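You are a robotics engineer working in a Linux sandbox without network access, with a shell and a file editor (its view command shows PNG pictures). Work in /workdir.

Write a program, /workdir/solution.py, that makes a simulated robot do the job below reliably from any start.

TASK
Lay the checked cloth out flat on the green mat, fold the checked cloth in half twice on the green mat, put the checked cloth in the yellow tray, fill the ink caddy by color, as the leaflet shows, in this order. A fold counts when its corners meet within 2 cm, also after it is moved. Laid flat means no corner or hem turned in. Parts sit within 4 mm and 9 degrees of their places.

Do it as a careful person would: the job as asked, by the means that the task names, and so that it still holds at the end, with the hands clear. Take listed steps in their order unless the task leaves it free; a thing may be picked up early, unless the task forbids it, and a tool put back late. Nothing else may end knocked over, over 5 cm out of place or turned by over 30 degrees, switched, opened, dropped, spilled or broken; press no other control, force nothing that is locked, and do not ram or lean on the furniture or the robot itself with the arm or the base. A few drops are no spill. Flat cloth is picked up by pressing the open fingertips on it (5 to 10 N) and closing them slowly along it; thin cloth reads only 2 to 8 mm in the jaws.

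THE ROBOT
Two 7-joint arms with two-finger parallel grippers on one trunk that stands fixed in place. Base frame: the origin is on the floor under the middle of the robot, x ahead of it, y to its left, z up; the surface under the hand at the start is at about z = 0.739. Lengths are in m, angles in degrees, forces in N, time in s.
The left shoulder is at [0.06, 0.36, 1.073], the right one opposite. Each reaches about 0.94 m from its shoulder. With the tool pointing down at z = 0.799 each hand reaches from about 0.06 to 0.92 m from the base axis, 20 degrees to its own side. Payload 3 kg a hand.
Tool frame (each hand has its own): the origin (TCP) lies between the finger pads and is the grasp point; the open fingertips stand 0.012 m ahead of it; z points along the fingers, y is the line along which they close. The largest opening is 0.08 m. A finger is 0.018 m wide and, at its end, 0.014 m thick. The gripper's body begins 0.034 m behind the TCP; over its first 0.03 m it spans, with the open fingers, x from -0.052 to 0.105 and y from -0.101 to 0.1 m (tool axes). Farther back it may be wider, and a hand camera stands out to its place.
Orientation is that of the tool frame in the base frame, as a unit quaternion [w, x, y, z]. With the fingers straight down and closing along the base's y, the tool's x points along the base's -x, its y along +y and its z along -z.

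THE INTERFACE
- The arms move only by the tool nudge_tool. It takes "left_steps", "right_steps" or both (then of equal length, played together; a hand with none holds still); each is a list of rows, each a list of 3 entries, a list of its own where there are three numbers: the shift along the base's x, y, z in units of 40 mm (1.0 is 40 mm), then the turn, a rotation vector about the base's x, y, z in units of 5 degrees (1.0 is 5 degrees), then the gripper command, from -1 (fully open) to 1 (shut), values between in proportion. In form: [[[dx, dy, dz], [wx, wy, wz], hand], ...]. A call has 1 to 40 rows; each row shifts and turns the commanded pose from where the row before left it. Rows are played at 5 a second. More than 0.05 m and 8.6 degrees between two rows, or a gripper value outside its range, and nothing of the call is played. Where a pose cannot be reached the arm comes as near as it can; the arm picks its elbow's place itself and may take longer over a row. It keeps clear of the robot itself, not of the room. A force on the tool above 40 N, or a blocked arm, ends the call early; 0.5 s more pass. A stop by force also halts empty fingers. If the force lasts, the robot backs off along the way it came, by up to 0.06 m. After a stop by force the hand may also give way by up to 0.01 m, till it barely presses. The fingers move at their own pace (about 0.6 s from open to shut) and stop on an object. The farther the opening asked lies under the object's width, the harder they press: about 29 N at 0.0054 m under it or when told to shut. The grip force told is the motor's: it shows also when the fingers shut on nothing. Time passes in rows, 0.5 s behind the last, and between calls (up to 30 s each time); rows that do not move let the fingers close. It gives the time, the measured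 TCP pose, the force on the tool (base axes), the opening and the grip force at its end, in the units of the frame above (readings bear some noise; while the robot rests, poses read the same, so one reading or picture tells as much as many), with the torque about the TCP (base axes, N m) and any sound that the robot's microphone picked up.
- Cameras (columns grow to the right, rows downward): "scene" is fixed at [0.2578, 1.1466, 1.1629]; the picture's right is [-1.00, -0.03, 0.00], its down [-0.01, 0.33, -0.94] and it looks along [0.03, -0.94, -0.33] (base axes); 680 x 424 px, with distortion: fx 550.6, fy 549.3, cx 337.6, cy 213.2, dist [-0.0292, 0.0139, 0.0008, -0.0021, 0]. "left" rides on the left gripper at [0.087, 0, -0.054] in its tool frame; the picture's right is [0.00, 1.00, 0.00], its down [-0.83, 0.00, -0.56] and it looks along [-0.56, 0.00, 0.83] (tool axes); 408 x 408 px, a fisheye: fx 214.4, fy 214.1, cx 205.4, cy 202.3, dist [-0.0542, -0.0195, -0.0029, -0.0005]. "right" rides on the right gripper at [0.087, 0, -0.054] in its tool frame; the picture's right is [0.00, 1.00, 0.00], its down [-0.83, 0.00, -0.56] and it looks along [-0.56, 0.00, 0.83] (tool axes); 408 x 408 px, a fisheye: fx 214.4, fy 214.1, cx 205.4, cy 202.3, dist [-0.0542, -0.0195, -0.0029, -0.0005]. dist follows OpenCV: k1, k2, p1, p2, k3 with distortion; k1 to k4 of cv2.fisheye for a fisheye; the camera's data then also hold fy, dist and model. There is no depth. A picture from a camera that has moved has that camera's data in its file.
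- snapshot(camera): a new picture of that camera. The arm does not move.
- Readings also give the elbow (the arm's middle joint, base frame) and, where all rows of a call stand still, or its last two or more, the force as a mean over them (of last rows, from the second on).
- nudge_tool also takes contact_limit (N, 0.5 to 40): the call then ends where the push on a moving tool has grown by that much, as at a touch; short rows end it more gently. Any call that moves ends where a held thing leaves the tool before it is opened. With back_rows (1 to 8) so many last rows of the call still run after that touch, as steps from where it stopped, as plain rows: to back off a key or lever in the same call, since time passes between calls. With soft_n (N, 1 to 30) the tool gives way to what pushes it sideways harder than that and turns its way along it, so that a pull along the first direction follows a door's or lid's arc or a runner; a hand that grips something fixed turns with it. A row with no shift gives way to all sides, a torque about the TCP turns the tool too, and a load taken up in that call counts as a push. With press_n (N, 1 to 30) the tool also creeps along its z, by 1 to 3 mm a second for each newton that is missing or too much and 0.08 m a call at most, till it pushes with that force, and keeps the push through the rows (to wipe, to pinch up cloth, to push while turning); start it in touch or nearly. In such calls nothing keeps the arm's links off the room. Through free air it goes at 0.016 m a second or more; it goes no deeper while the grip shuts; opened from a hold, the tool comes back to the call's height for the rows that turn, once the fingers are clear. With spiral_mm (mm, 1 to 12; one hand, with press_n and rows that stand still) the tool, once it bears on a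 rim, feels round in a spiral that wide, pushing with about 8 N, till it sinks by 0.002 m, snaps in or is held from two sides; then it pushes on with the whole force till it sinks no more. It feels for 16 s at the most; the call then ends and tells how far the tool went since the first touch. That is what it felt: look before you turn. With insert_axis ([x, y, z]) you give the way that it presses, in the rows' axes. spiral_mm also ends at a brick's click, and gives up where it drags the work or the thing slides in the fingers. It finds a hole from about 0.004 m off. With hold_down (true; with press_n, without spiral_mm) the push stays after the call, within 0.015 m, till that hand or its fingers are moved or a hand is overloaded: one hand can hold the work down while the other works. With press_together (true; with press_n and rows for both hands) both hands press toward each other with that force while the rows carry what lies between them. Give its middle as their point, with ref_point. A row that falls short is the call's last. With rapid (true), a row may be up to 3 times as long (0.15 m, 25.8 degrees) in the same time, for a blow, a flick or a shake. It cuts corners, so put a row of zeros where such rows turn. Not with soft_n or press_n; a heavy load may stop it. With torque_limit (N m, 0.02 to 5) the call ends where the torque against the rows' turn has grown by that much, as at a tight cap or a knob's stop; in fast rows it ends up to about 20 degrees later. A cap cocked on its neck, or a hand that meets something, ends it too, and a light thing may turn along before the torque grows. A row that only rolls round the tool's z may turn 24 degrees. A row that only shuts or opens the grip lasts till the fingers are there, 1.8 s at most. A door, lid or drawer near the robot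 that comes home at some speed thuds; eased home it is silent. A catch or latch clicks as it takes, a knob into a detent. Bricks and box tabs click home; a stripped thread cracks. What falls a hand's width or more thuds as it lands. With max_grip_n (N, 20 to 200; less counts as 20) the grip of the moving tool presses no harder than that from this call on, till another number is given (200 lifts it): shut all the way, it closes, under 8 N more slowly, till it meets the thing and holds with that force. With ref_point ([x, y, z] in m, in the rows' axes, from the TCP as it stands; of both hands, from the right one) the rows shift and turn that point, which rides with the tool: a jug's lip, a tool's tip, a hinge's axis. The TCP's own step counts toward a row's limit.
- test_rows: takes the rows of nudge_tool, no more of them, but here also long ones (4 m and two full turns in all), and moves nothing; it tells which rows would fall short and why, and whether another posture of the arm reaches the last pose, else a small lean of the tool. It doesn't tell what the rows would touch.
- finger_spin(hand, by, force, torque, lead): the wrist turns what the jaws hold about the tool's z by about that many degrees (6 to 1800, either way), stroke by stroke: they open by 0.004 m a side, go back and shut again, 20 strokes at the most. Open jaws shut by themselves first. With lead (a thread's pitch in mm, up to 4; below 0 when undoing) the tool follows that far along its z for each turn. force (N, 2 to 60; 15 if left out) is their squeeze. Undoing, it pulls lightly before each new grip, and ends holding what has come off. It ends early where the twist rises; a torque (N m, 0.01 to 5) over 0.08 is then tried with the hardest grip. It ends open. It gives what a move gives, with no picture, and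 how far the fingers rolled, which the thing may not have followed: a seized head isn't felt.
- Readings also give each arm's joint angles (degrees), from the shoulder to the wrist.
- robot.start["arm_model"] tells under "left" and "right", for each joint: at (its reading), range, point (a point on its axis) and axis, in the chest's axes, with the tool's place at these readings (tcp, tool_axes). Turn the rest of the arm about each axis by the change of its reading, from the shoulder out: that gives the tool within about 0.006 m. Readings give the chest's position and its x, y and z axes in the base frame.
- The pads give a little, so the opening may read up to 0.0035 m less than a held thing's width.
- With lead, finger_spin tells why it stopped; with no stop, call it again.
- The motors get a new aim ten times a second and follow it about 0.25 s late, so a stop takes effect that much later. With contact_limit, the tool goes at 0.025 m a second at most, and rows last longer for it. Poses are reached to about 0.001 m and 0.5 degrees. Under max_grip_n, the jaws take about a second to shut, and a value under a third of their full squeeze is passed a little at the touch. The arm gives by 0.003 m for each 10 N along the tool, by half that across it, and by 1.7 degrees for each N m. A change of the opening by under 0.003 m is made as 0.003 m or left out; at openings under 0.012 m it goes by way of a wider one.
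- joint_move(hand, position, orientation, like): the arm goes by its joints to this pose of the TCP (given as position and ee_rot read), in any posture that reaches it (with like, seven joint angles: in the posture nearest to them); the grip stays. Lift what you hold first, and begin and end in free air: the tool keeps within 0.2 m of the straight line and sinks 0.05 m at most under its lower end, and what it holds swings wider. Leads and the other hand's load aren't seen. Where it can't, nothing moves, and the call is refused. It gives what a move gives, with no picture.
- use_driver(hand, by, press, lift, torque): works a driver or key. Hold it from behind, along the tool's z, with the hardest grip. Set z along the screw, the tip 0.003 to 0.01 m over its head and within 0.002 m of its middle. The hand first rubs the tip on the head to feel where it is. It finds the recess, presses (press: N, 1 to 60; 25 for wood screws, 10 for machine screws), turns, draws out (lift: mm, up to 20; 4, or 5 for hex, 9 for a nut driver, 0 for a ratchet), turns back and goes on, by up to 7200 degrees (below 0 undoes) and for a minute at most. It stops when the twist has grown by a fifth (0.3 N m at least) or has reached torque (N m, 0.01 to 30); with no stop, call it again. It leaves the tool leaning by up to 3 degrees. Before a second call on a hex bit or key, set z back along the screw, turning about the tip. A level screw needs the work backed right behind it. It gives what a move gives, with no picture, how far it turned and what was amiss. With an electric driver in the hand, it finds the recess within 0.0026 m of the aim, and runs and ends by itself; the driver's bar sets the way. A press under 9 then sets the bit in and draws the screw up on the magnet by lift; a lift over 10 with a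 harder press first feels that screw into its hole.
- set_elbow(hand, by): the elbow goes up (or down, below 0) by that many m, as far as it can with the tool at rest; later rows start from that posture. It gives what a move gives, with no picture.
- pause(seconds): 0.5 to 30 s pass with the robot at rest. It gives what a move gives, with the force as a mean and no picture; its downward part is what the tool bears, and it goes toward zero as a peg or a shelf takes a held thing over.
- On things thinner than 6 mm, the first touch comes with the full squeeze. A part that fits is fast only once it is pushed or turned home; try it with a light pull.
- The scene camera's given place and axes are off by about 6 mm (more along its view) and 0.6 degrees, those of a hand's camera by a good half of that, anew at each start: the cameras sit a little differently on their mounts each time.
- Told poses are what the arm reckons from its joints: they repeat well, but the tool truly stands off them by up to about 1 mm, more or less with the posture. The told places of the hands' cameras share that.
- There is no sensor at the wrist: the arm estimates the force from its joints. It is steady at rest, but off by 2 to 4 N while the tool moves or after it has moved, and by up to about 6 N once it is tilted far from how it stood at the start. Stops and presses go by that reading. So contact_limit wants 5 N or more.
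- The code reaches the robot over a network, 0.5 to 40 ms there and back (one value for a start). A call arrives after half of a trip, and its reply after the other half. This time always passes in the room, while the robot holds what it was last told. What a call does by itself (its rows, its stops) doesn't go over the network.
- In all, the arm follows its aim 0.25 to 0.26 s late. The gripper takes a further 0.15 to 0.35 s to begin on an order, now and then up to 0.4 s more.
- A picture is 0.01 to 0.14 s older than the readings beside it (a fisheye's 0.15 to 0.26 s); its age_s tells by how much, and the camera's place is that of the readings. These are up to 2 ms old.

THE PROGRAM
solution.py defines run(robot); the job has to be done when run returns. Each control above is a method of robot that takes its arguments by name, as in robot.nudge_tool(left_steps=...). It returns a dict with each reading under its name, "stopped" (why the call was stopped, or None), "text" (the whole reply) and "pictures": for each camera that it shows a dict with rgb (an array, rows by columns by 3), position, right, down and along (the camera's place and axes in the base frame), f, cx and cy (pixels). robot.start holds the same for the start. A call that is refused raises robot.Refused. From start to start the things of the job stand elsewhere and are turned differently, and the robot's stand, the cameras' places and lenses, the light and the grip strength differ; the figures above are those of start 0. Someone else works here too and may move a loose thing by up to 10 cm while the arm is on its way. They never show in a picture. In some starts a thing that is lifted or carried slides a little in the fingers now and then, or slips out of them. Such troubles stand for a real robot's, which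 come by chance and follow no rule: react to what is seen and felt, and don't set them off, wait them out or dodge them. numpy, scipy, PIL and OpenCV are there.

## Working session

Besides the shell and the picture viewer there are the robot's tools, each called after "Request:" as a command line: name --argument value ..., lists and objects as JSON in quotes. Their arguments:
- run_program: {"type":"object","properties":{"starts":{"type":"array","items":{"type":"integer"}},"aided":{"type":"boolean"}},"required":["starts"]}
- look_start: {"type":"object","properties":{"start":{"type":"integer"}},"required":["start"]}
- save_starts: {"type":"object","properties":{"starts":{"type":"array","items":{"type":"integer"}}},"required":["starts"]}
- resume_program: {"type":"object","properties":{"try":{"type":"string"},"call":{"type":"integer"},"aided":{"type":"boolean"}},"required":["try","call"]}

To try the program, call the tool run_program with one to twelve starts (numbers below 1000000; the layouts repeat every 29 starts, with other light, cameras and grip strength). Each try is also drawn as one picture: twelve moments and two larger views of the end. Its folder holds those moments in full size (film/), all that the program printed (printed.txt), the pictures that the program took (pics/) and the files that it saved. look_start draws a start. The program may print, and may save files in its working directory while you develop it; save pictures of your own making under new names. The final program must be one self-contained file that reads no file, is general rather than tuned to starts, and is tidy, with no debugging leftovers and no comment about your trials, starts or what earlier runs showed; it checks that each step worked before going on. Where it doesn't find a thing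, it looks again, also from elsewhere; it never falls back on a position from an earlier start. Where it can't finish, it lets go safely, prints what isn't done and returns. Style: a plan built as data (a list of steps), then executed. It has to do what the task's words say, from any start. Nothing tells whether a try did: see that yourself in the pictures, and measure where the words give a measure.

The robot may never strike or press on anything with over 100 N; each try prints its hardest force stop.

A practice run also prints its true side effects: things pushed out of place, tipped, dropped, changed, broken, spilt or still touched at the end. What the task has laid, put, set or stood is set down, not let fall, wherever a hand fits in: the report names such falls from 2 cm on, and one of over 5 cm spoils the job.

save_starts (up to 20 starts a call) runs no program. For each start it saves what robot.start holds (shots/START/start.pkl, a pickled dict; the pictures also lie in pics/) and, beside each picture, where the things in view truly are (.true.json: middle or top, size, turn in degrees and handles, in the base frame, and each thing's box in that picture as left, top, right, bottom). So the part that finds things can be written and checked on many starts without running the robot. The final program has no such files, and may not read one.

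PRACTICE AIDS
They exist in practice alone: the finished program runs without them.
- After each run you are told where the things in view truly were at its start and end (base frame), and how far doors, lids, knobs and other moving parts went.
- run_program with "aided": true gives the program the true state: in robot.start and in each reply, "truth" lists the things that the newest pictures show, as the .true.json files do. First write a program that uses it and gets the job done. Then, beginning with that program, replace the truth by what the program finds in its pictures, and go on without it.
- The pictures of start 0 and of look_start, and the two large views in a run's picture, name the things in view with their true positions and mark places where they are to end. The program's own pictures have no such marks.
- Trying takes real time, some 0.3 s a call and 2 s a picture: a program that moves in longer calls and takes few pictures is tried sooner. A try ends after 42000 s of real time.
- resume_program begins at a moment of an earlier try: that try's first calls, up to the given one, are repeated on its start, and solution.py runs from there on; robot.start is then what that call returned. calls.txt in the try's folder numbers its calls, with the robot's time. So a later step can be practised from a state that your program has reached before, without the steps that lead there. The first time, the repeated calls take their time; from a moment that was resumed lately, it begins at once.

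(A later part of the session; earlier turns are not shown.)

View /workdir/v/sc0.png

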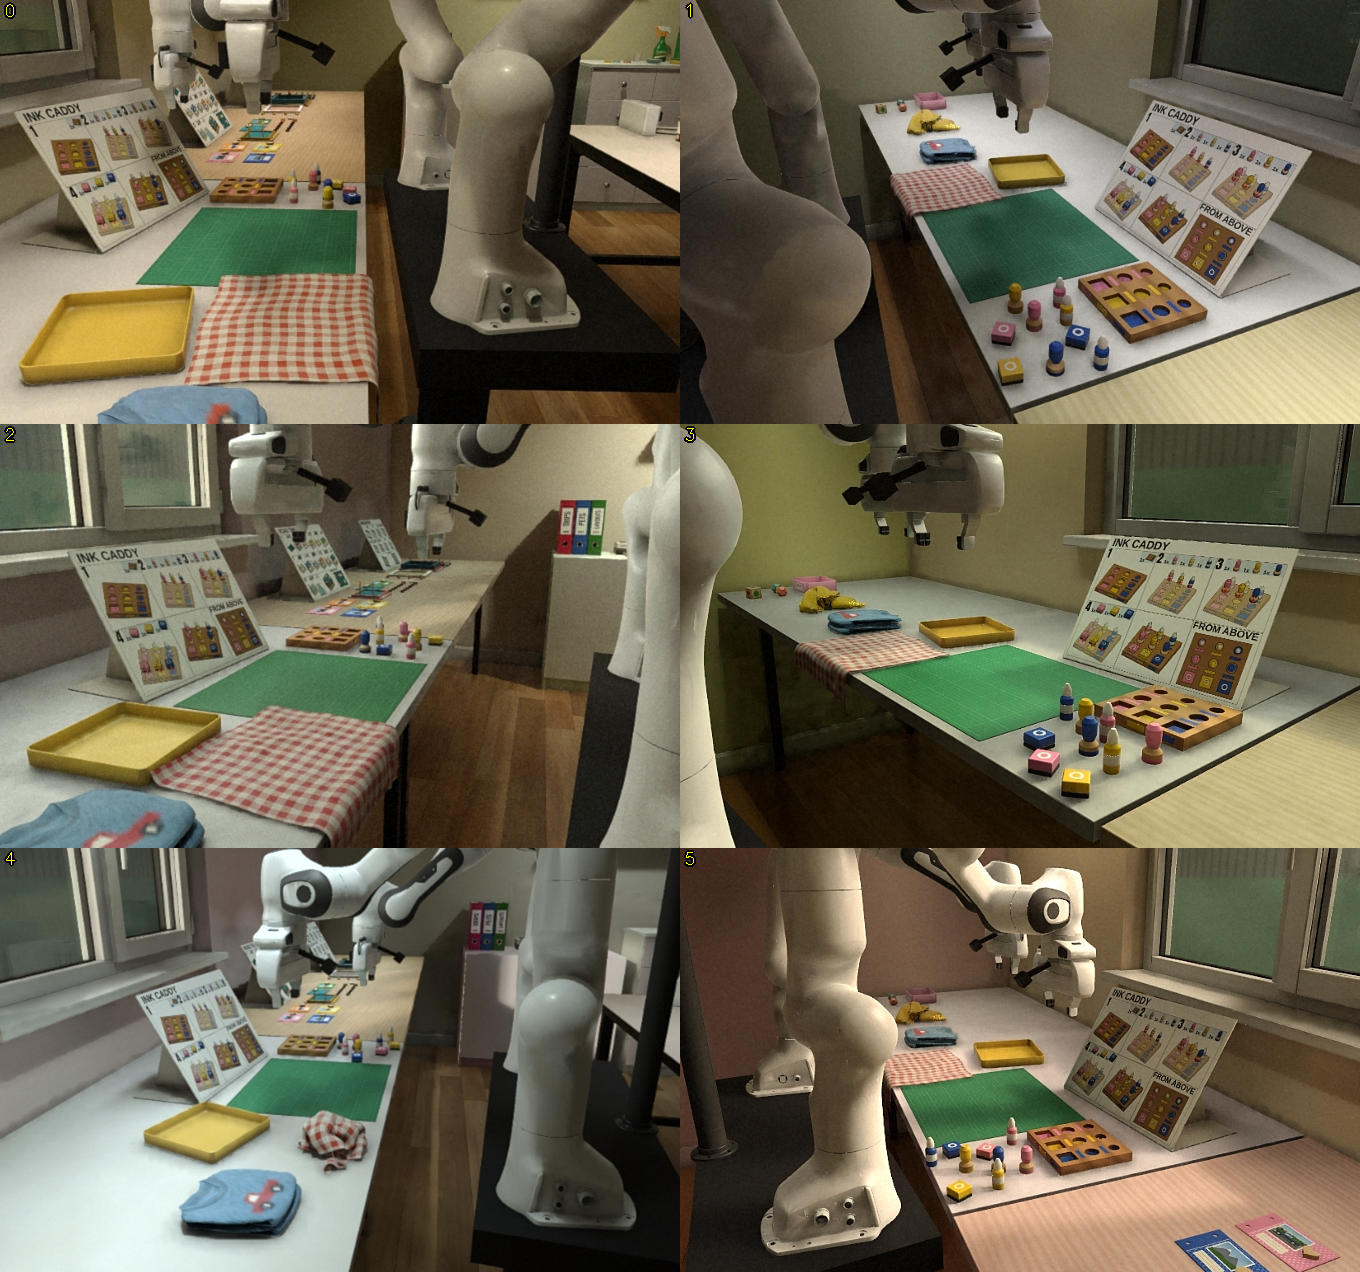

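View /workdir/v/l0.png

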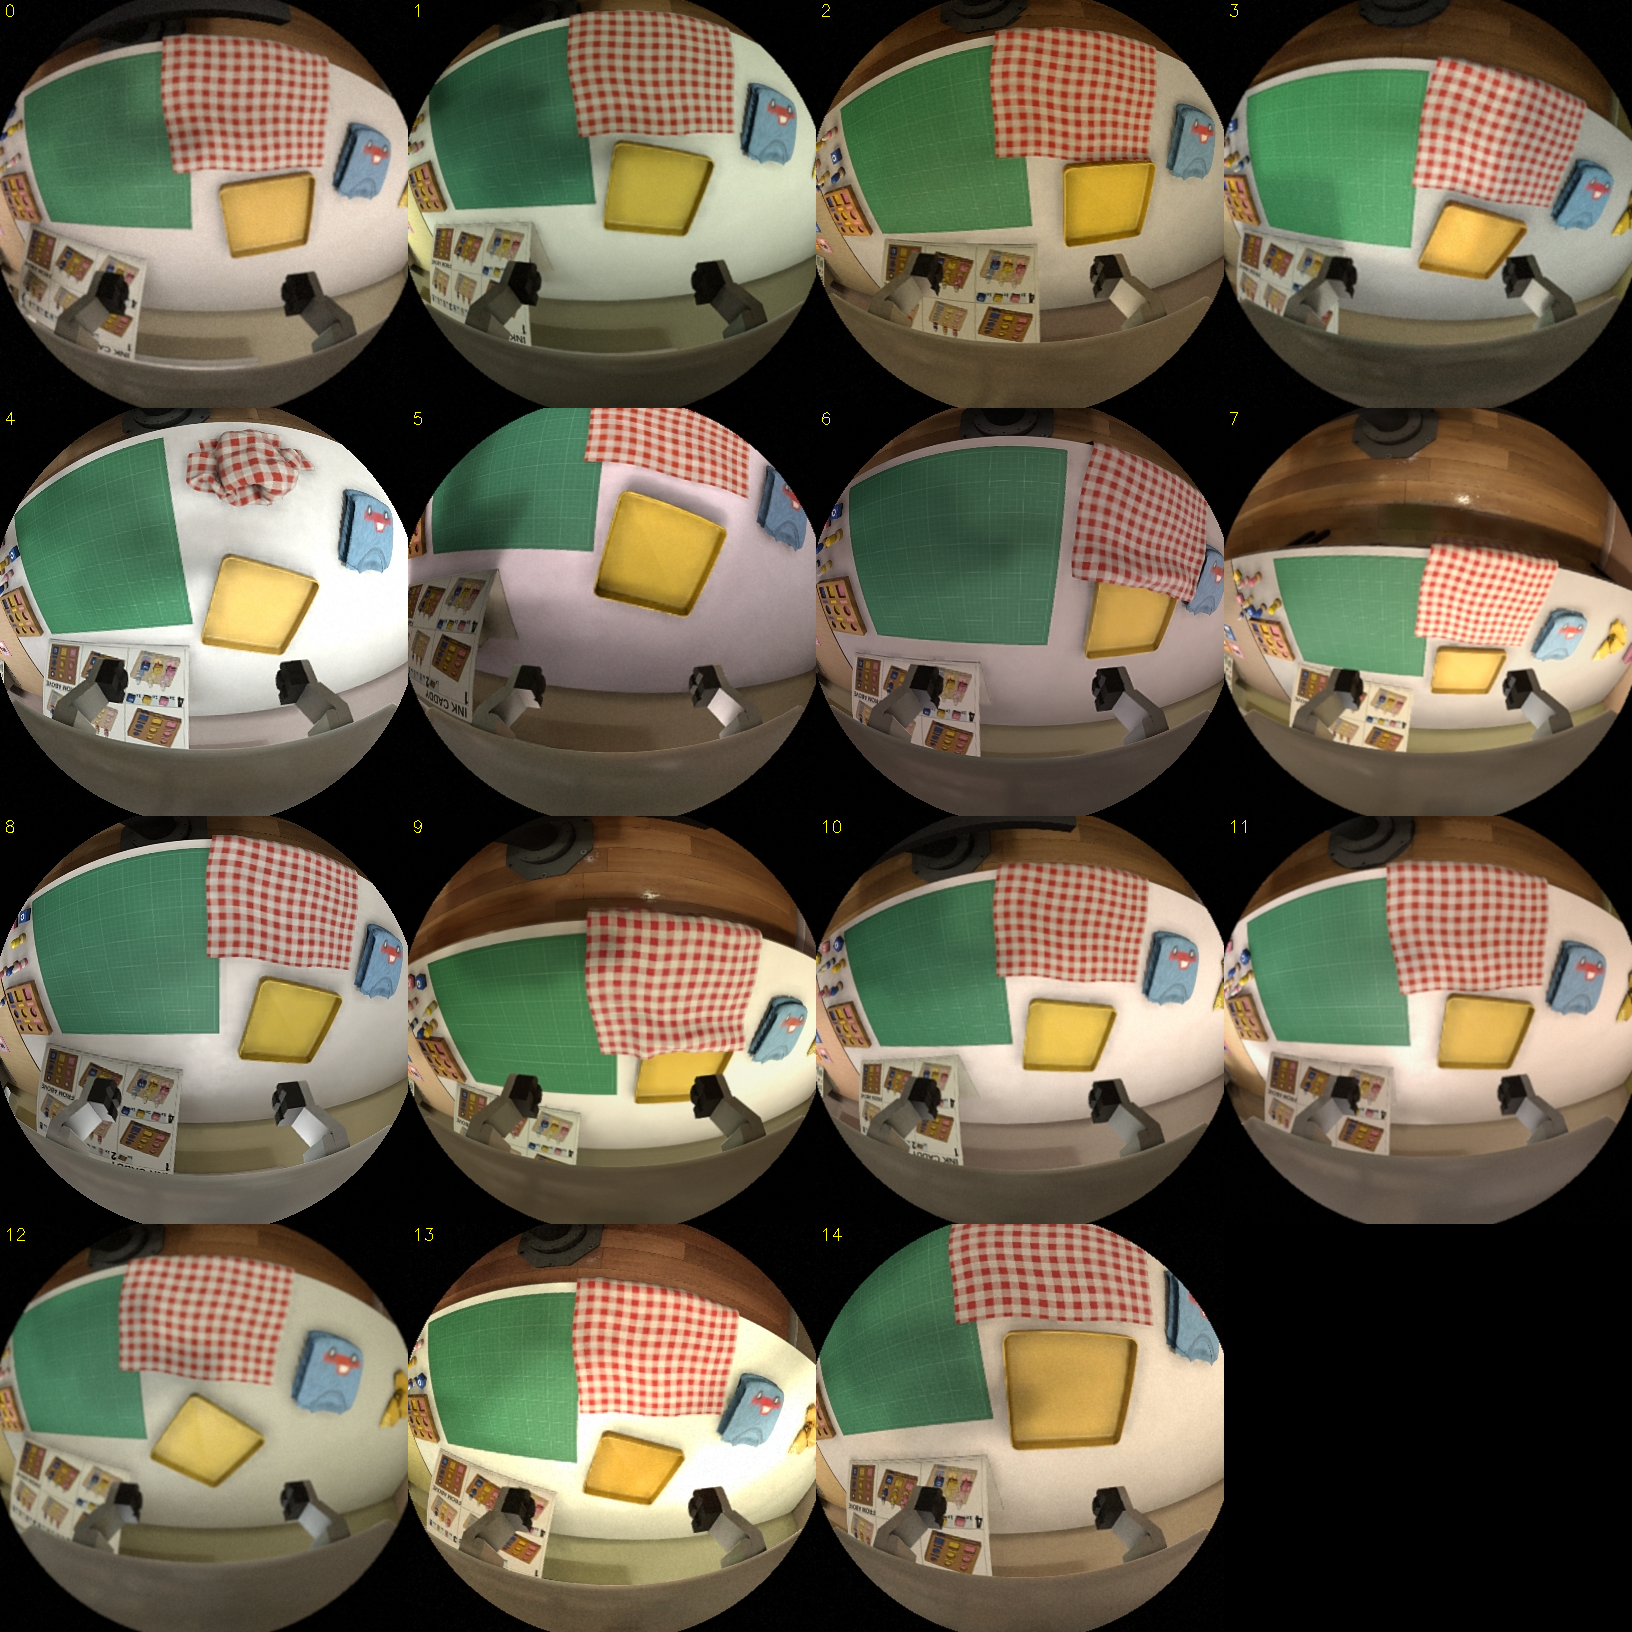

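View /workdir/v/r0.png

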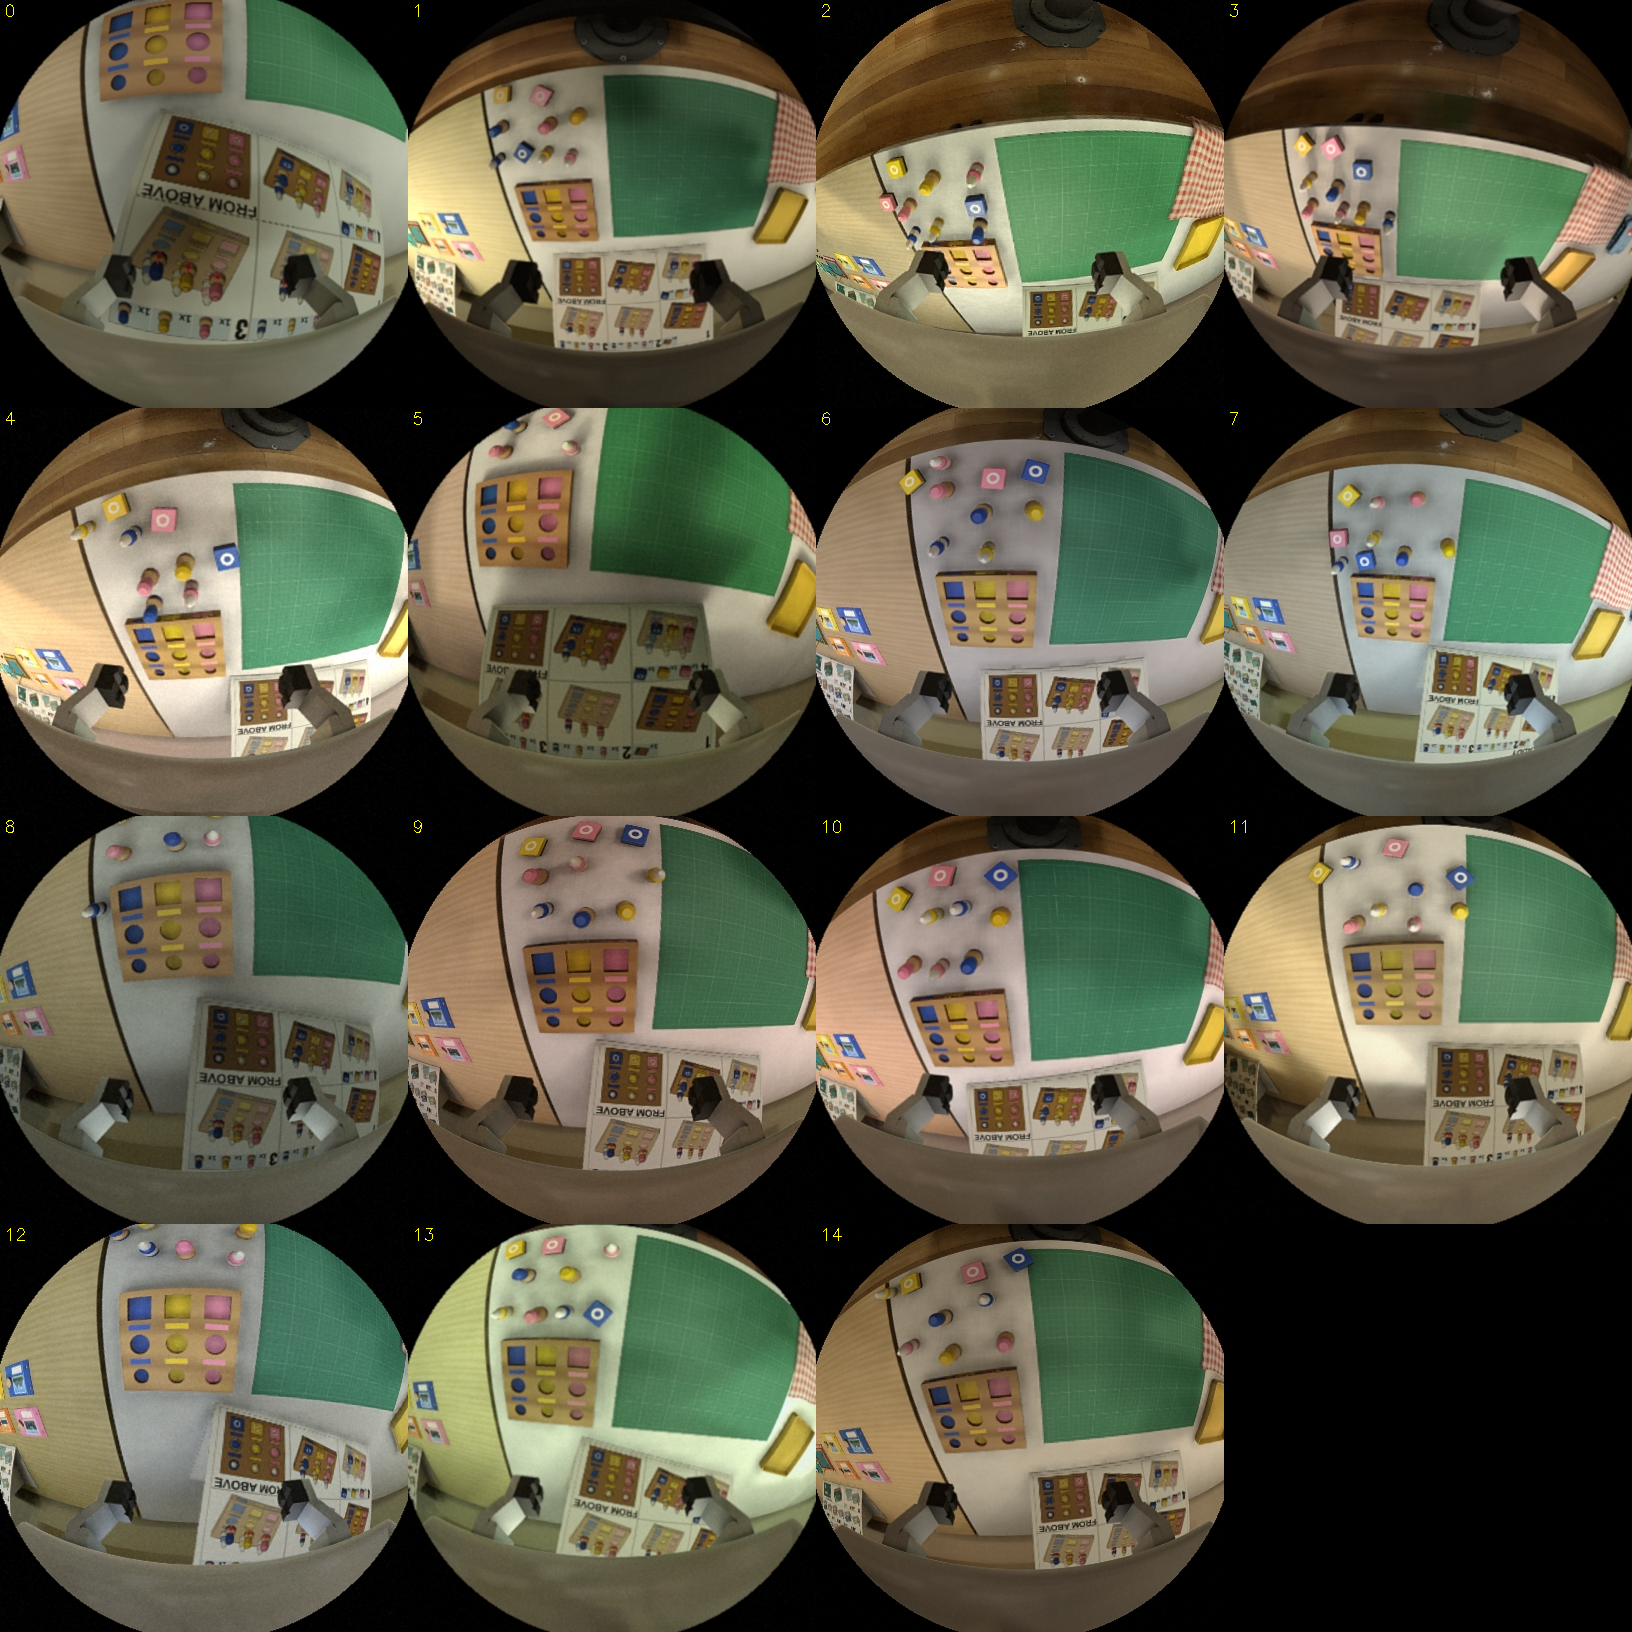

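View /workdir/v/l15.png

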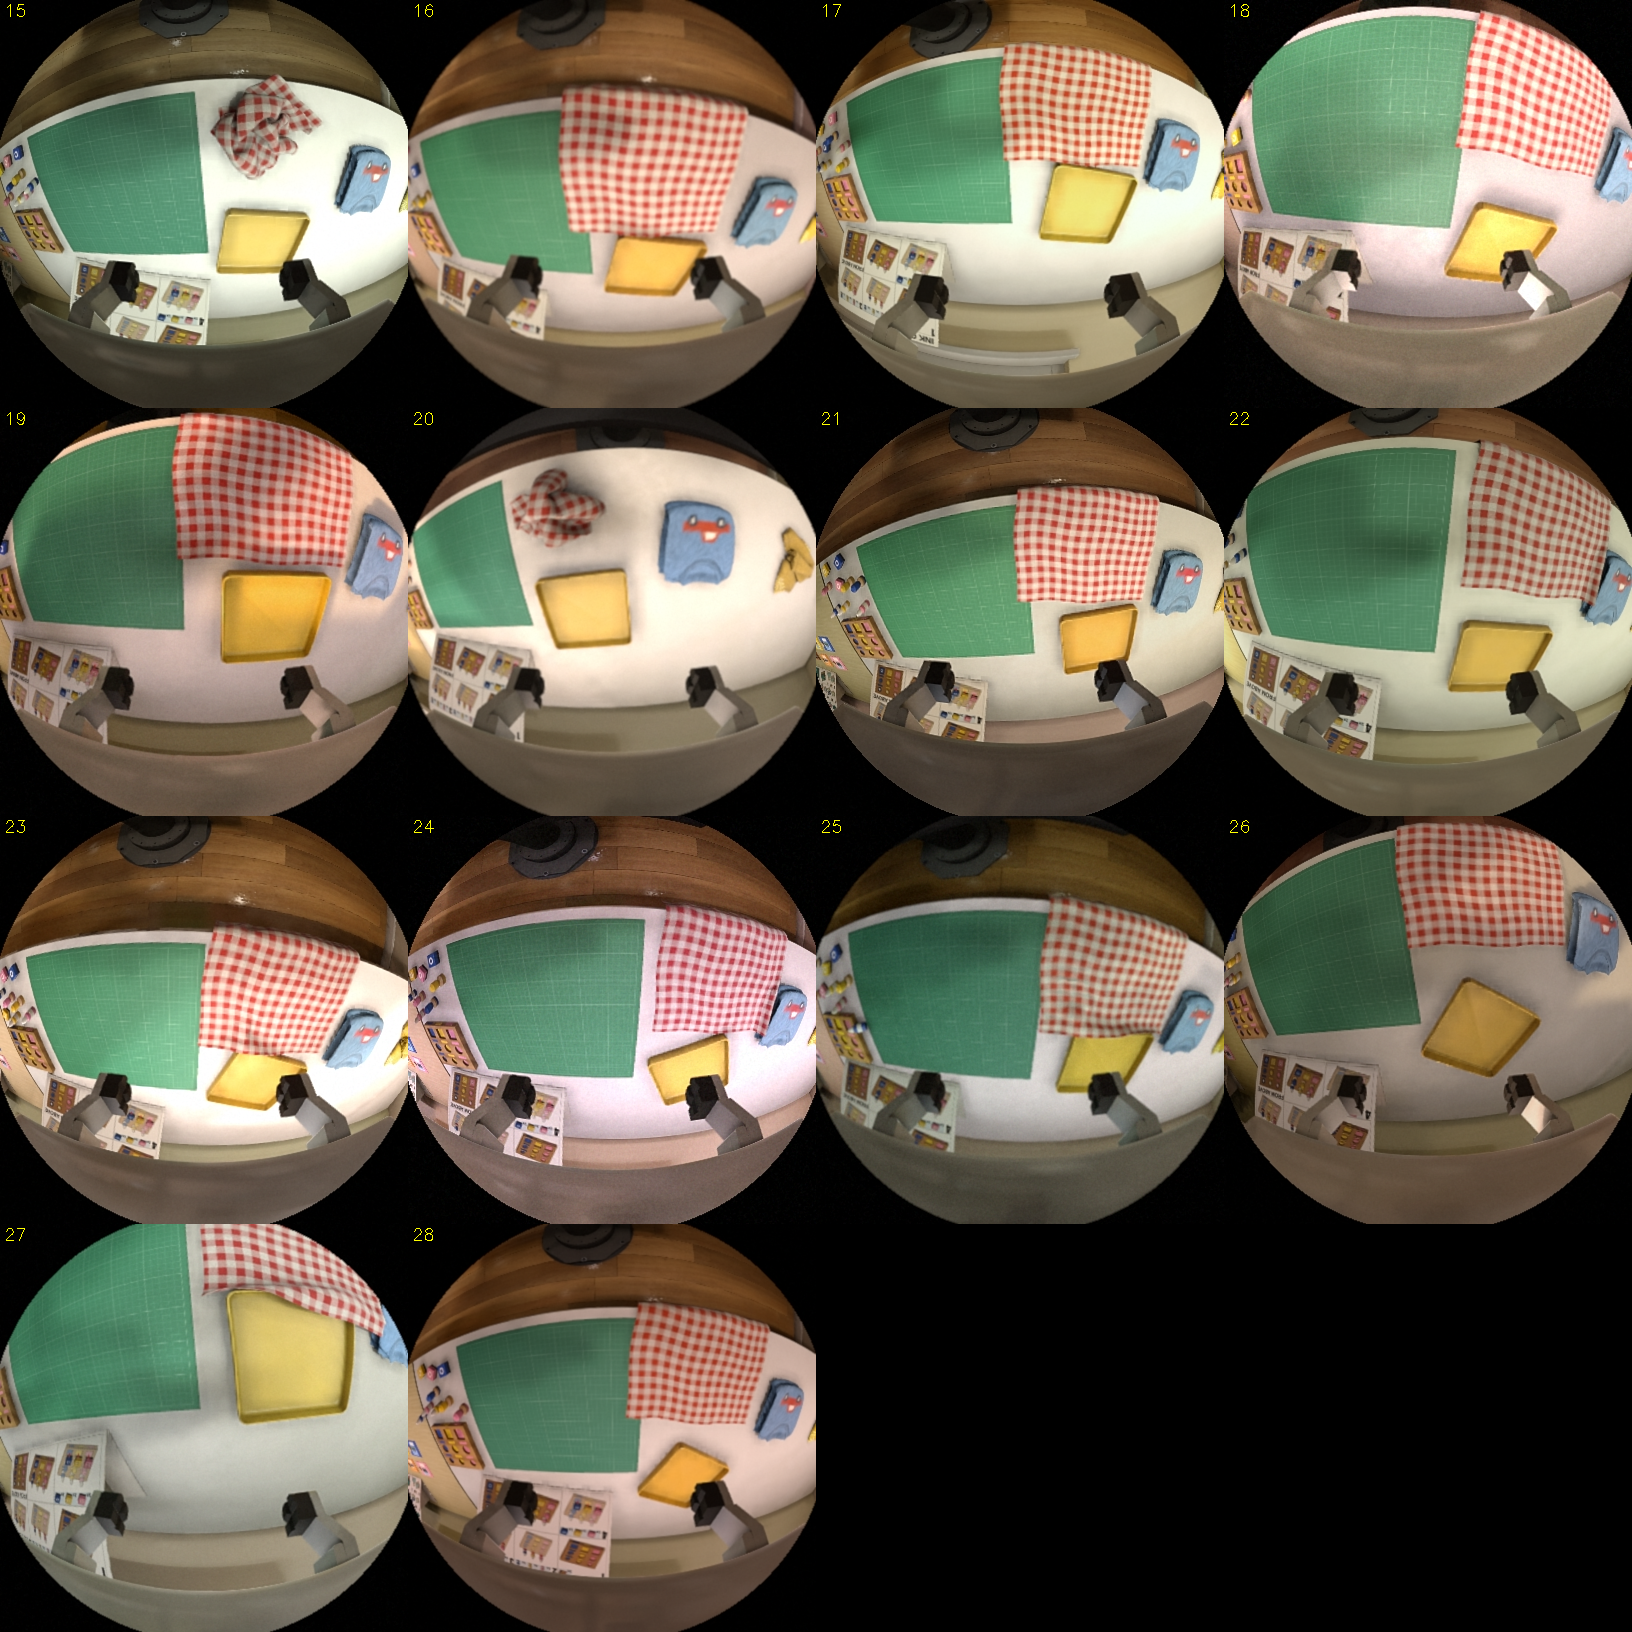

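Request:
look_start --start 20

```text
clock: 0.0
left_position: [0.4088, -0.0372, 1.0951]
left_ee_rot: [0.0, 0.0, 1.0, 0.0]
left_contact_force: [0.0, 0.0, 0.0]
left_wrist_torque: [0.0, 0.0, 0.0]
left_opening: 0.0799
left_gripper_force: 0.1
left_joint angles: [43.8, -4.3, 4.8, 120.0, 0.4, 64.3, 48.4]
left_elbow: [0.097, 0.3151, 1.3941]
right_position: [0.4602, -0.5173, 1.0166]
right_ee_rot: [0.0, 0.0, 1.0, 0.0]
right_contact_force: [0.0, 0.0, 0.0]
right_wrist_torque: [0.0, 0.0, 0.0]
right_opening: 0.0799
right_gripper_force: 0.1
right_joint angles: [-22.1, -16.2, 0.6, 144.9, 0.2, 51.3, -21.6]
right_elbow: [0.0519, -0.3561, 1.3989]
chest position: [0.0, 0.0, 1.0732]
chest axes: [[1.0, 0.0, 0.0], [0.0, 1.0, 0.0], [0.0, 0.0, 1.0]]
pictures: runs/003_start20/pics/000_scene.png, runs/003_start20/pics/000_right.png, runs/003_start20/pics/000_left.png
```

```bash
cd /workdir; mkdir -p src exp; cat > exp/base0.py <<'E'
import time, pickle
import numpy as np, cv2
from scipy.spatial.transform import Rotation as Rot
def rot_of(q): return Rot.from_quat([q[1],q[2],q[3],q[0]])
DOWN=Rot.from_matrix(np.diag([-1.,1,-1]))
def down(yaw=0,pitch=0): return Rot.from_euler('z',yaw,degrees=True)*Rot.from_euler('y',pitch,degrees=True)*DOWN
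class R:
    def __init__(s,robot):
        s.r=robot;s.st=robot.start;s.grip={'left':-1,'right':-1};s.n=0;s.t0=time.time()
    def pos(s,h): return np.array(s.st[h+'_position'])
    def rot(s,h): return rot_of(s.st[h+'_ee_rot'])
    def show(s,tag,hs=('left','right')):
        print(tag,'clk',s.st['clock'],'real %.0f'%(time.time()-s.t0),'stop',s.st['stopped'])
        for h in hs: print('    ',h,s.st[h+'_position'],s.st[h+'_ee_rot'],'F',s.st[h+'_contact_force'],'o',s.st[h+'_opening'],s.st[h+'_gripper_force'])
    def rows(s,tag='rows',**kw):
        s.st=s.r.nudge_tool(**kw)
        for h in ('left','right'):
            if h+'_steps' in kw: s.grip[h]=kw[h+'_steps'][-1][2]
        s.show(tag,[h for h in('left','right') if h+'_steps' in kw]);return s.st
    def go(s,step=0.04,ang=7,tag='go',left=None,right=None,**kw):
        T={h:t for h,t in(('left',left),('right',right)) if t is not None};D={};n=1
        for h,t in T.items():
            p,r,g=(list(t)+[None,None])[:3]
            dp=np.zeros(3) if p is None else np.array(p)-s.pos(h)
            dr=np.zeros(3) if r is None else np.degrees((r*s.rot(h).inv()).as_rotvec())
            D[h]=(dp,dr,s.grip[h] if g is None else g)
            n=max(n,int(np.ceil(np.linalg.norm(dp)/step)),int(np.ceil(np.linalg.norm(dr)/ang)))
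        k=0
        while k<n:
            m=min(40,n-k);k+=m
            s.rows(tag,**{h+'_steps':[[(d[0]/n/.04).tolist(),(d[1]/n/5).tolist(),float(d[2])]]*m for h,d in D.items()},**kw)
            if s.st['stopped']:break
        return s.st
    def snap(s,c,tag=''):
        o=s.r.snapshot(camera=c);s.n+=1
        pickle.dump(o,open('snap%02d_%s_%s.pkl'%(s.n,c,tag),'wb'))
        for t in o.get('truth',[]) or []:
            if isinstance(t,dict) and t.get('name')=='checked cloth': print('  snap',s.n,c,tag,t.get('own_corners'),t.get('top_z'),t.get('lies_open'),{k:v for k,v in t.items() if k not in('name','centre','corners','own_corners','top_z','lies_open','box')})
        return o
    def cloth(s,tag=''):
        o=s.snap('scene',tag)
        return np.array([t for t in o['truth'] if t['name']=='checked cloth'][0]['own_corners'])
Z=[0,0,0]
E
cat > exp/e1.py <<'E'
def run(robot):
    r=R(robot)
    print(robot.start['truth'])
    r.go(right=([0.50,-0.05,0.98],down(-10,-25)),left=([0.36,0.40,1.05],down(0,34)))
    print(r.st.keys(), r.st['pictures'].keys()); print(r.st['text'])
    o=r.snap('right','leaf'); print(o.keys()); print(o['text'])
    r.snap('left','top')
    r.go(right=([0.38,-0.22,0.92],down(0,34)))
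    r.snap('right','parts')
    r.go(right=([0.33,-0.2,0.85],down(0,0)))
    r.snap('right','parts2')
    r.go(right=([0.44,-0.216,0.87],down(0,34)))
    r.snap('right','caddy')
    r.go(left=([0.445,0.32,0.78],down(0,0),-0.5))
    r.snap('left','pre')
    r.go(left=([0.445,0.32,0.73],),step=0.005,contact_limit=6)
    print(r.st['text'])
    r.rows(left_steps=[[Z,Z,-0.5]]*5,press_n=7)
    r.rows(left_steps=[[Z,Z,g] for g in np.linspace(-0.5,1,12)]+[[Z,Z,1]]*3,press_n=7)
    print(r.st['text'])
    r.snap('left','pinch')
    r.cloth()
    r.go(left=(r.pos('left')+[0,0,0.04],),step=0.01)
    r.snap('left','lift');r.cloth()
    r.go(left=([0.55,0.0,0.78],),step=0.015)
    r.snap('left','drag');r.cloth()
    r.go(left=([0.45,0.1,1.0],),step=0.02)
    r.snap('left','up');r.cloth()
    r.go(left=([0.45,0.1,1.2],),step=0.02)
    r.snap('left','up');r.cloth()
E
cat exp/base0.py exp/e1.py > solution.py
```

```text
(no output)
```

Request:
run_program --starts '[0]' --aided true

```text
start 0: the program ran to its end; ended at 32 s after 28 calls; force stops 0; side effects: none; picture: runs/004_start0/film.png
truly, at the start (base frame, m): checked cloth middle [0.328, 0.424, 0.734], its own corners [[0.221, 0.569, 0.667], [0.217, 0.268, 0.691], [0.48, 0.283, 0.742], [0.459, 0.585, 0.74]], 89% lying open; green mat top [0.433, 0.11, 0.741], turned -91.0 degrees; yellow tray top [0.581, 0.479, 0.743], turned -79.0 degrees; pink ink cube middle [0.265, -0.217, 0.75], turned -97.0 degrees; pink dauber middle [0.362, -0.264, 0.765], turned -29.0 degrees; pink ink refill middle [0.402, -0.15, 0.769], turned -87.0 degrees; yellow ink cube middle [0.3, -0.275, 0.75], turned 171.0 degrees; yellow dauber middle [0.316, -0.115, 0.765], turned -15.0 degrees; yellow ink refill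 middle [0.414, -0.245, 0.769], turned -78.0 degrees; blue ink cube middle [0.259, -0.155, 0.75], turned 32.0 degrees; blue dauber middle [0.318, -0.182, 0.765], turned -92.0 degrees; blue ink refill middle [0.356, -0.317, 0.769], turned -41.0 degrees; ink caddy leaflet middle [0.772, -0.036, 0.872], turned -104.0 degrees; oak ink caddy middle [0.526, -0.216, 0.75], turned -91.0 degrees; yellow tray middle [0.581, 0.479, 0.753], turned -79.0 degrees
truly, at the end (base frame, m): checked cloth middle [0.317, 0.435, 0.732], its own corners [[0.217, 0.561, 0.641], [0.213, 0.264, 0.698], [0.481, 0.313, 0.742], [0.427, 0.61, 0.74]], 86% lying open; green mat top [0.433, 0.11, 0.741], turned -91.0 degrees; yellow tray top [0.581, 0.479, 0.743], turned -79.0 degrees; pink ink cube middle [0.265, -0.217, 0.75], turned -97.0 degrees; pink dauber middle [0.362, -0.264, 0.765], turned -29.0 degrees; pink ink refill middle [0.402, -0.15, 0.769], turned -87.0 degrees; yellow ink cube middle [0.3, -0.275, 0.75], turned 171.0 degrees; yellow dauber middle [0.316, -0.115, 0.765], turned -15.0 degrees; yellow ink refill middle [0.414, -0.245, 0.769], turned -78.0 degrees; blue ink cube middle [0.259, -0.155, 0.75], turned 32.0 degrees; blue dauber middle [0.318, -0.182, 0.765], turned -92.0 degrees; blue ink refill middle [0.356, -0.317, 0.769], turned -41.0 degrees; oak ink caddy middle [0.526, -0.216, 0.75], turned -91.0 degrees; ink caddy leaflet middle [0.772, -0.036, 0.872], turned -104.0 degrees; blue album page middle [0.563, -0.612, 0.744], turned -92.0 degrees
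t_contact_force: [-4.5, -0.6, 22.0]
left_mean force: [-0.72, 0.53, 7.2]
left_wrist_torque: [0.0, 0.03, -0.04]
left_opening: 0.0
left_gripper_force: 18.3
left_joint angles: [5.9, 20.8, 0.1, 155.0, 0.5, 4.3, 5.2]
left_elbow: [0.2481, 0.34, 1.3389]
right_position: [0.4394, -0.2161, 0.8699]
right_ee_rot: [-0.293, -0.002, 0.956, 0.003]
right_contact_force: [1.0, 2.2, -1.5]
right_mean force: [1.02, 2.02, -1.74]
right_wrist_torque: [-0.14, 0.09, 0.24]
right_opening: 0.0801
right_gripper_force: 0.0
right_joint angles: [21.6, 14.2, -4.9, 131.3, 11.5, 68.0, 8.8]
right_elbow: [0.209, -0.3091, 1.3589]
left joints allow a turn about the tool's z of: [270.0, -160.0]
chest position: [-0.0002, -0.0001, 1.0731]
chest axes: [[1.0, 0.0, 0.0002], [0.0, 1.0, 0.0001], [-0.0002, -0.0001, 1.0]]
  snap 7 left pinch [[0.217, 0.561, 0.64], [0.213, 0.264, 0.699], [0.48, 0.315, 0.742], [0.427, 0.61, 0.74]] 0.746 0.85 {}
  snap 8 scene  [[0.217, 0.561, 0.64], [0.213, 0.264, 0.699], [0.48, 0.314, 0.742], [0.427, 0.61, 0.74]] 0.746 0.86 {}
go clk 20.9 real 28 stop None
     left [0.4449, 0.3203, 0.7935] [-0.001, 0.003, 1.0, 0.0] F [0.1, -0.4, -1.6] o 0.0 18.6
  snap 9 left lift [[0.217, 0.561, 0.641], [0.213, 0.264, 0.698], [0.481, 0.313, 0.742], [0.427, 0.61, 0.74]] 0.747 0.86 {}
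  snap 10 scene  [[0.217, 0.561, 0.641], [0.213, 0.264, 0.698], [0.481, 0.313, 0.742], [0.427, 0.61, 0.74]] 0.747 0.86 {}
go clk 26.2 real 31 stop None
     left [0.5511, 0.0005, 0.7801] [-0.002, 0.003, 1.0, 0.0] F [0.5, 1.0, -0.5] o 0.0 18.5
  snap 11 left drag [[0.217, 0.561, 0.641], [0.213, 0.264, 0.698], [0.481, 0.313, 0.742], [0.427, 0.61, 0.74]] 0.747 0.86 {}
  snap 12 scene  [[0.217, 0.561, 0.641], [0.213, 0.264, 0.698], [0.481, 0.313, 0.742], [0.427, 0.61, 0.74]] 0.747 0.86 {}
go clk 29.6 real 34 stop None
     left [0.4502, 0.0999, 0.9996] [-0.001, 0.003, 1.0, -0.001] F [-0.9, 0.7, -0.2] o 0.0 18.3
  snap 13 left up [[0.217, 0.561, 0.641], [0.213, 0.264, 0.698], [0.481, 0.313, 0.742], [0.427, 0.61, 0.74]] 0.747 0.86 {}
  snap 14 scene  [[0.217, 0.561, 0.641], [0.213, 0.264, 0.698], [0.481, 0.313, 0.742], [0.427, 0.61, 0.74]] 0.747 0.86 {}
go clk 32.4 real 36 stop None
     left [0.4501, 0.0999, 1.2006] [-0.001, 0.003, 1.0, -0.001] F [-0.5, 1.6, -0.5] o 0.0 18.0
  snap 15 left up [[0.217, 0.561, 0.641], [0.213, 0.264, 0.698], [0.481, 0.313, 0.742], [0.427, 0.61, 0.74]] 0.747 0.86 {}
  snap 16 scene  [[0.217, 0.561, 0.641], [0.213, 0.264, 0.698], [0.481, 0.313, 0.742], [0.427, 0.61, 0.74]] 0.747 0.86 {}
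```

```bash
cd /workdir/runs/004_start0; ls . pics film; cut -c1-260 printed.txt | sed -n '2,140p' | grep -v "^right_\|^chest\|elbow"; cat calls.txt | cut -c1-150 | head -20
```

```text
.:
calls.txt
film
film.png
pics
printed.txt
snap01_right_leaf.pkl
snap02_left_top.pkl
snap03_right_parts.pkl
snap04_right_parts2.pkl
snap05_right_caddy.pkl
snap06_left_pre.pkl
snap07_left_pinch.pkl
snap08_scene_.pkl
snap09_left_lift.pkl
snap10_scene_.pkl
snap11_left_drag.pkl
snap12_scene_.pkl
snap13_left_up.pkl
snap14_scene_.pkl
snap15_left_up.pkl
snap16_scene_.pkl
solution.py

film:
00_0s.png
01_6s.png
02_11s.png
03_19s.png
04_19s.png
05_21s.png
06_21s.png
07_26s.png
08_26s.png
09_30s.png
10_32s.png
11_32s.png

pics:
000_left.json
000_left.png
000_right.json
000_right.png
000_scene.json
000_scene.png
002_right.json
002_right.png
003_left.json
003_left.png
005_right.json
005_right.png
008_right.json
008_right.png
010_right.json
010_right.png
012_left.json
012_left.png
018_left.json
018_left.png
019_scene.json
019_scene.png
021_left.json
021_left.png
022_scene.json
022_scene.png
025_left.json
025_left.png
026_scene.json
026_scene.png
028_left.json
028_left.png
029_scene.json
029_scene.png
031_left.json
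031_left.png
032_scene.json
032_scene.png
go clk 1.7 real 1 stop None
     left [0.3602, 0.4003, 1.0506] [-0.292, -0.001, 0.956, 0.0] F [-0.7, 1.5, 0.8] o 0.0801 0.1
     right [0.4997, -0.0496, 0.98] [0.217, 0.085, 0.972, -0.018] F [1.8, 1.6, -1.6] o 0.0801 0.0
clock: 1.7
left_position: [0.3602, 0.4003, 1.0506]
left_ee_rot: [-0.292, -0.001, 0.956, 0.0]
left_contact_force: [-0.7, 1.5, 0.8]
left_wrist_torque: [-0.08, -0.23, 0.06]
left_opening: 0.0801
left_gripper_force: 0.1
left_joint angles: [-0.8, -19.4, -4.4, 140.4, -4.0, 92.9, -3.3]
left joints allow a turn about the tool's z of: [270.0, -130.0]
right joints allow a turn about the tool's z of: [40.0, -280.0]
  snap 1 right leaf [[0.221, 0.569, 0.667], [0.217, 0.268, 0.691], [0.48, 0.283, 0.742], [0.459, 0.585, 0.74]] 0.745 0.89 {}
dict_keys(['stopped', 'text', 'taken', 'truth', 'pictures'])
taken
  snap 2 left top [[0.221, 0.569, 0.667], [0.217, 0.268, 0.691], [0.48, 0.283, 0.742], [0.459, 0.585, 0.74]] 0.745 0.89 {}
go clk 4.1 real 3 stop None
     right [0.3796, -0.2198, 0.9199] [-0.294, 0.002, 0.956, 0.0] F [-0.7, -0.1, -0.2] o 0.0801 0.0
  snap 3 right parts [[0.221, 0.569, 0.667], [0.217, 0.268, 0.691], [0.48, 0.283, 0.742], [0.459, 0.585, 0.74]] 0.745 0.89 {}
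go clk 5.7 real 4 stop None
     right [0.3311, -0.2001, 0.85] [0.0, 0.002, 1.0, -0.003] F [1.6, 1.7, -1.4] o 0.0801 0.1
  snap 4 right parts2 [[0.221, 0.569, 0.667], [0.217, 0.268, 0.691], [0.48, 0.283, 0.742], [0.459, 0.585, 0.74]] 0.745 0.89 {}
go clk 7.2 real 5 stop None
     right [0.4391, -0.2162, 0.8704] [-0.295, -0.003, 0.956, 0.002] F [0.0, 1.9, -1.5] o 0.0801 0.0
  snap 5 right caddy [[0.221, 0.569, 0.667], [0.217, 0.268, 0.691], [0.48, 0.283, 0.742], [0.459, 0.585, 0.74]] 0.745 0.89 {}
go clk 9.6 real 7 stop None
     left [0.4448, 0.3198, 0.779] [-0.002, 0.005, 1.0, 0.0] F [-0.9, 0.8, 0.0] o 0.0598 0.1
  snap 6 left pre [[0.221, 0.569, 0.667], [0.217, 0.268, 0.691], [0.48, 0.283, 0.742], [0.459, 0.585, 0.74]] 0.745 0.89 {}
go clk 11.5 real 9 stop stopped in row 7 (left hand): the force on the tool changed by as much as was asked; the commanded pose now lies on the row's line, as far along as the tool got
     left [0.4452, 0.3194, 0.7557] [-0.002, 0.004, 1.0, -0.001] F [-0.1, -0.5, 1.4] o 0.0598 0.0
clock: 11.5
left_position: [0.4452, 0.3194, 0.7557]
left_ee_rot: [-0.002, 0.004, 1.0, -0.001]
left_contact_force: [-0.1, -0.5, 1.4]
left_wrist_torque: [0.04, 0.16, -0.04]
left_opening: 0.0598
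left_gripper_force: 0.0
left_joint angles: [5.8, 20.7, 0.2, 155.0, 0.4, 4.5, 5.1]
left joints allow a turn about the tool's z of: [270.0, -160.0]
stopped in row 7 (left hand): the force on the tool changed by as much as was asked; the commanded pose now lies on the row's line, as far along as the tool got
rows clk 13.0 real 13 stop None
     left [0.4456, 0.3197, 0.7553] [-0.001, 0.005, 1.0, -0.004] F [-0.8, 1.5, 5.8] o 0.0598 0.1
rows clk 19.3 real 25 stop None
     left [0.4454, 0.3197, 0.7553] [0.0, 0.003, 1.0, -0.001] F [-4.5, -0.6, 22.0] o 0.0 18.3
clock: 19.3
left_position: [0.4454, 0.3197, 0.7553]
left_ee_rot: [0.0, 0.003, 1.0, -0.001]
left_contact_force: [-4.5, -0.6, 22.0]
left_mean force: [-0.72, 0.53, 7.2]
left_wrist_torque: [0.0, 0.03, -0.04]
left_opening: 0.0
left_gripper_force: 18.3
left_joint angles: [5.9, 20.8, 0.1, 155.0, 0.5, 4.3, 5.2]
left joints allow a turn about the tool's z of: [270.0, -160.0]
  snap 7 left pinch [[0.217, 0.561, 0.64], [0.213, 0.264, 0.699], [0.48, 0.315, 0.742], [0.427, 0.61, 0.74]] 0.746 0.85 {}
  snap 8 scene  [[0.217, 0.561, 0.64], [0.213, 0.264, 0.699], [0.48, 0.314, 0.742], [0.427, 0.61, 0.74]] 0.746 0.86 {}
go clk 20.9 real 28 stop None
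     left [0.4449, 0.3203, 0.7935] [-0.001, 0.003, 1.0, 0.0] F [0.1, -0.4, -1.6] o 0.0 18.6
  snap 9 left lift [[0.217, 0.561, 0.641], [0.213, 0.264, 0.698], [0.481, 0.313, 0.742], [0.427, 0.61, 0.74]] 0.747 0.86 {}
  snap 10 scene  [[0.217, 0.561, 0.641], [0.213, 0.264, 0.698], [0.481, 0.313, 0.742], [0.427, 0.61, 0.74]] 0.747 0.86 {}
go clk 26.2 real 31 stop None
     left [0.5511, 0.0005, 0.7801] [-0.002, 0.003, 1.0, 0.0] F [0.5, 1.0, -0.5] o 0.0 18.5
  snap 11 left drag [[0.217, 0.561, 0.641], [0.213, 0.264, 0.698], [0.481, 0.313, 0.742], [0.427, 0.61, 0.74]] 0.747 0.86 {}
  snap 12 scene  [[0.217, 0.561, 0.641], [0.213, 0.264, 0.698], [0.481, 0.313, 0.742], [0.427, 0.61, 0.74]] 0.747 0.86 {}
go clk 29.6 real 34 stop None
     left [0.4502, 0.0999, 0.9996] [-0.001, 0.003, 1.0, -0.001] F [-0.9, 0.7, -0.2] o 0.0 18.3
  snap 13 left up [[0.217, 0.561, 0.641], [0.213, 0.264, 0.698], [0.481, 0.313, 0.742], [0.427, 0.61, 0.74]] 0.747 0.86 {}
  snap 14 scene  [[0.217, 0.561, 0.641], [0.213, 0.264, 0.698], [0.481, 0.313, 0.742], [0.427, 0.61, 0.74]] 0.747 0.86 {}
go clk 32.4 real 36 stop None
     left [0.4501, 0.0999, 1.2006] [-0.001, 0.003, 1.0, -0.001] F [-0.5, 1.6, -0.5] o 0.0 18.0
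  snap 15 left up [[0.217, 0.561, 0.641], [0.213, 0.264, 0.698], [0.481, 0.313, 0.742], [0.427, 0.61, 0.74]] 0.747 0.86 {}
  snap 16 scene  [[0.217, 0.561, 0.641], [0.213, 0.264, 0.698], [0.481, 0.313, 0.742], [0.427, 0.61, 0.74]] 0.747 0.86 {}
1 1.7 s nudge_tool
2 1.7 s snapshot
3 1.8 s snapshot
4 4.1 s nudge_tool
5 4.1 s snapshot
6 5.7 s nudge_tool
7 5.7 s snapshot
8 7.2 s nudge_tool
9 7.3 s snapshot
10 9.6 s nudge_tool
11 9.6 s snapshot
12 11.5 s nudge_tool
13 13.0 s nudge_tool
14 19.3 s nudge_tool
15 19.4 s snapshot
16 19.4 s snapshot
17 20.9 s nudge_tool
18 21.0 s snapshot
19 21.0 s snapshot
20 26.2 s nudge_tool
```

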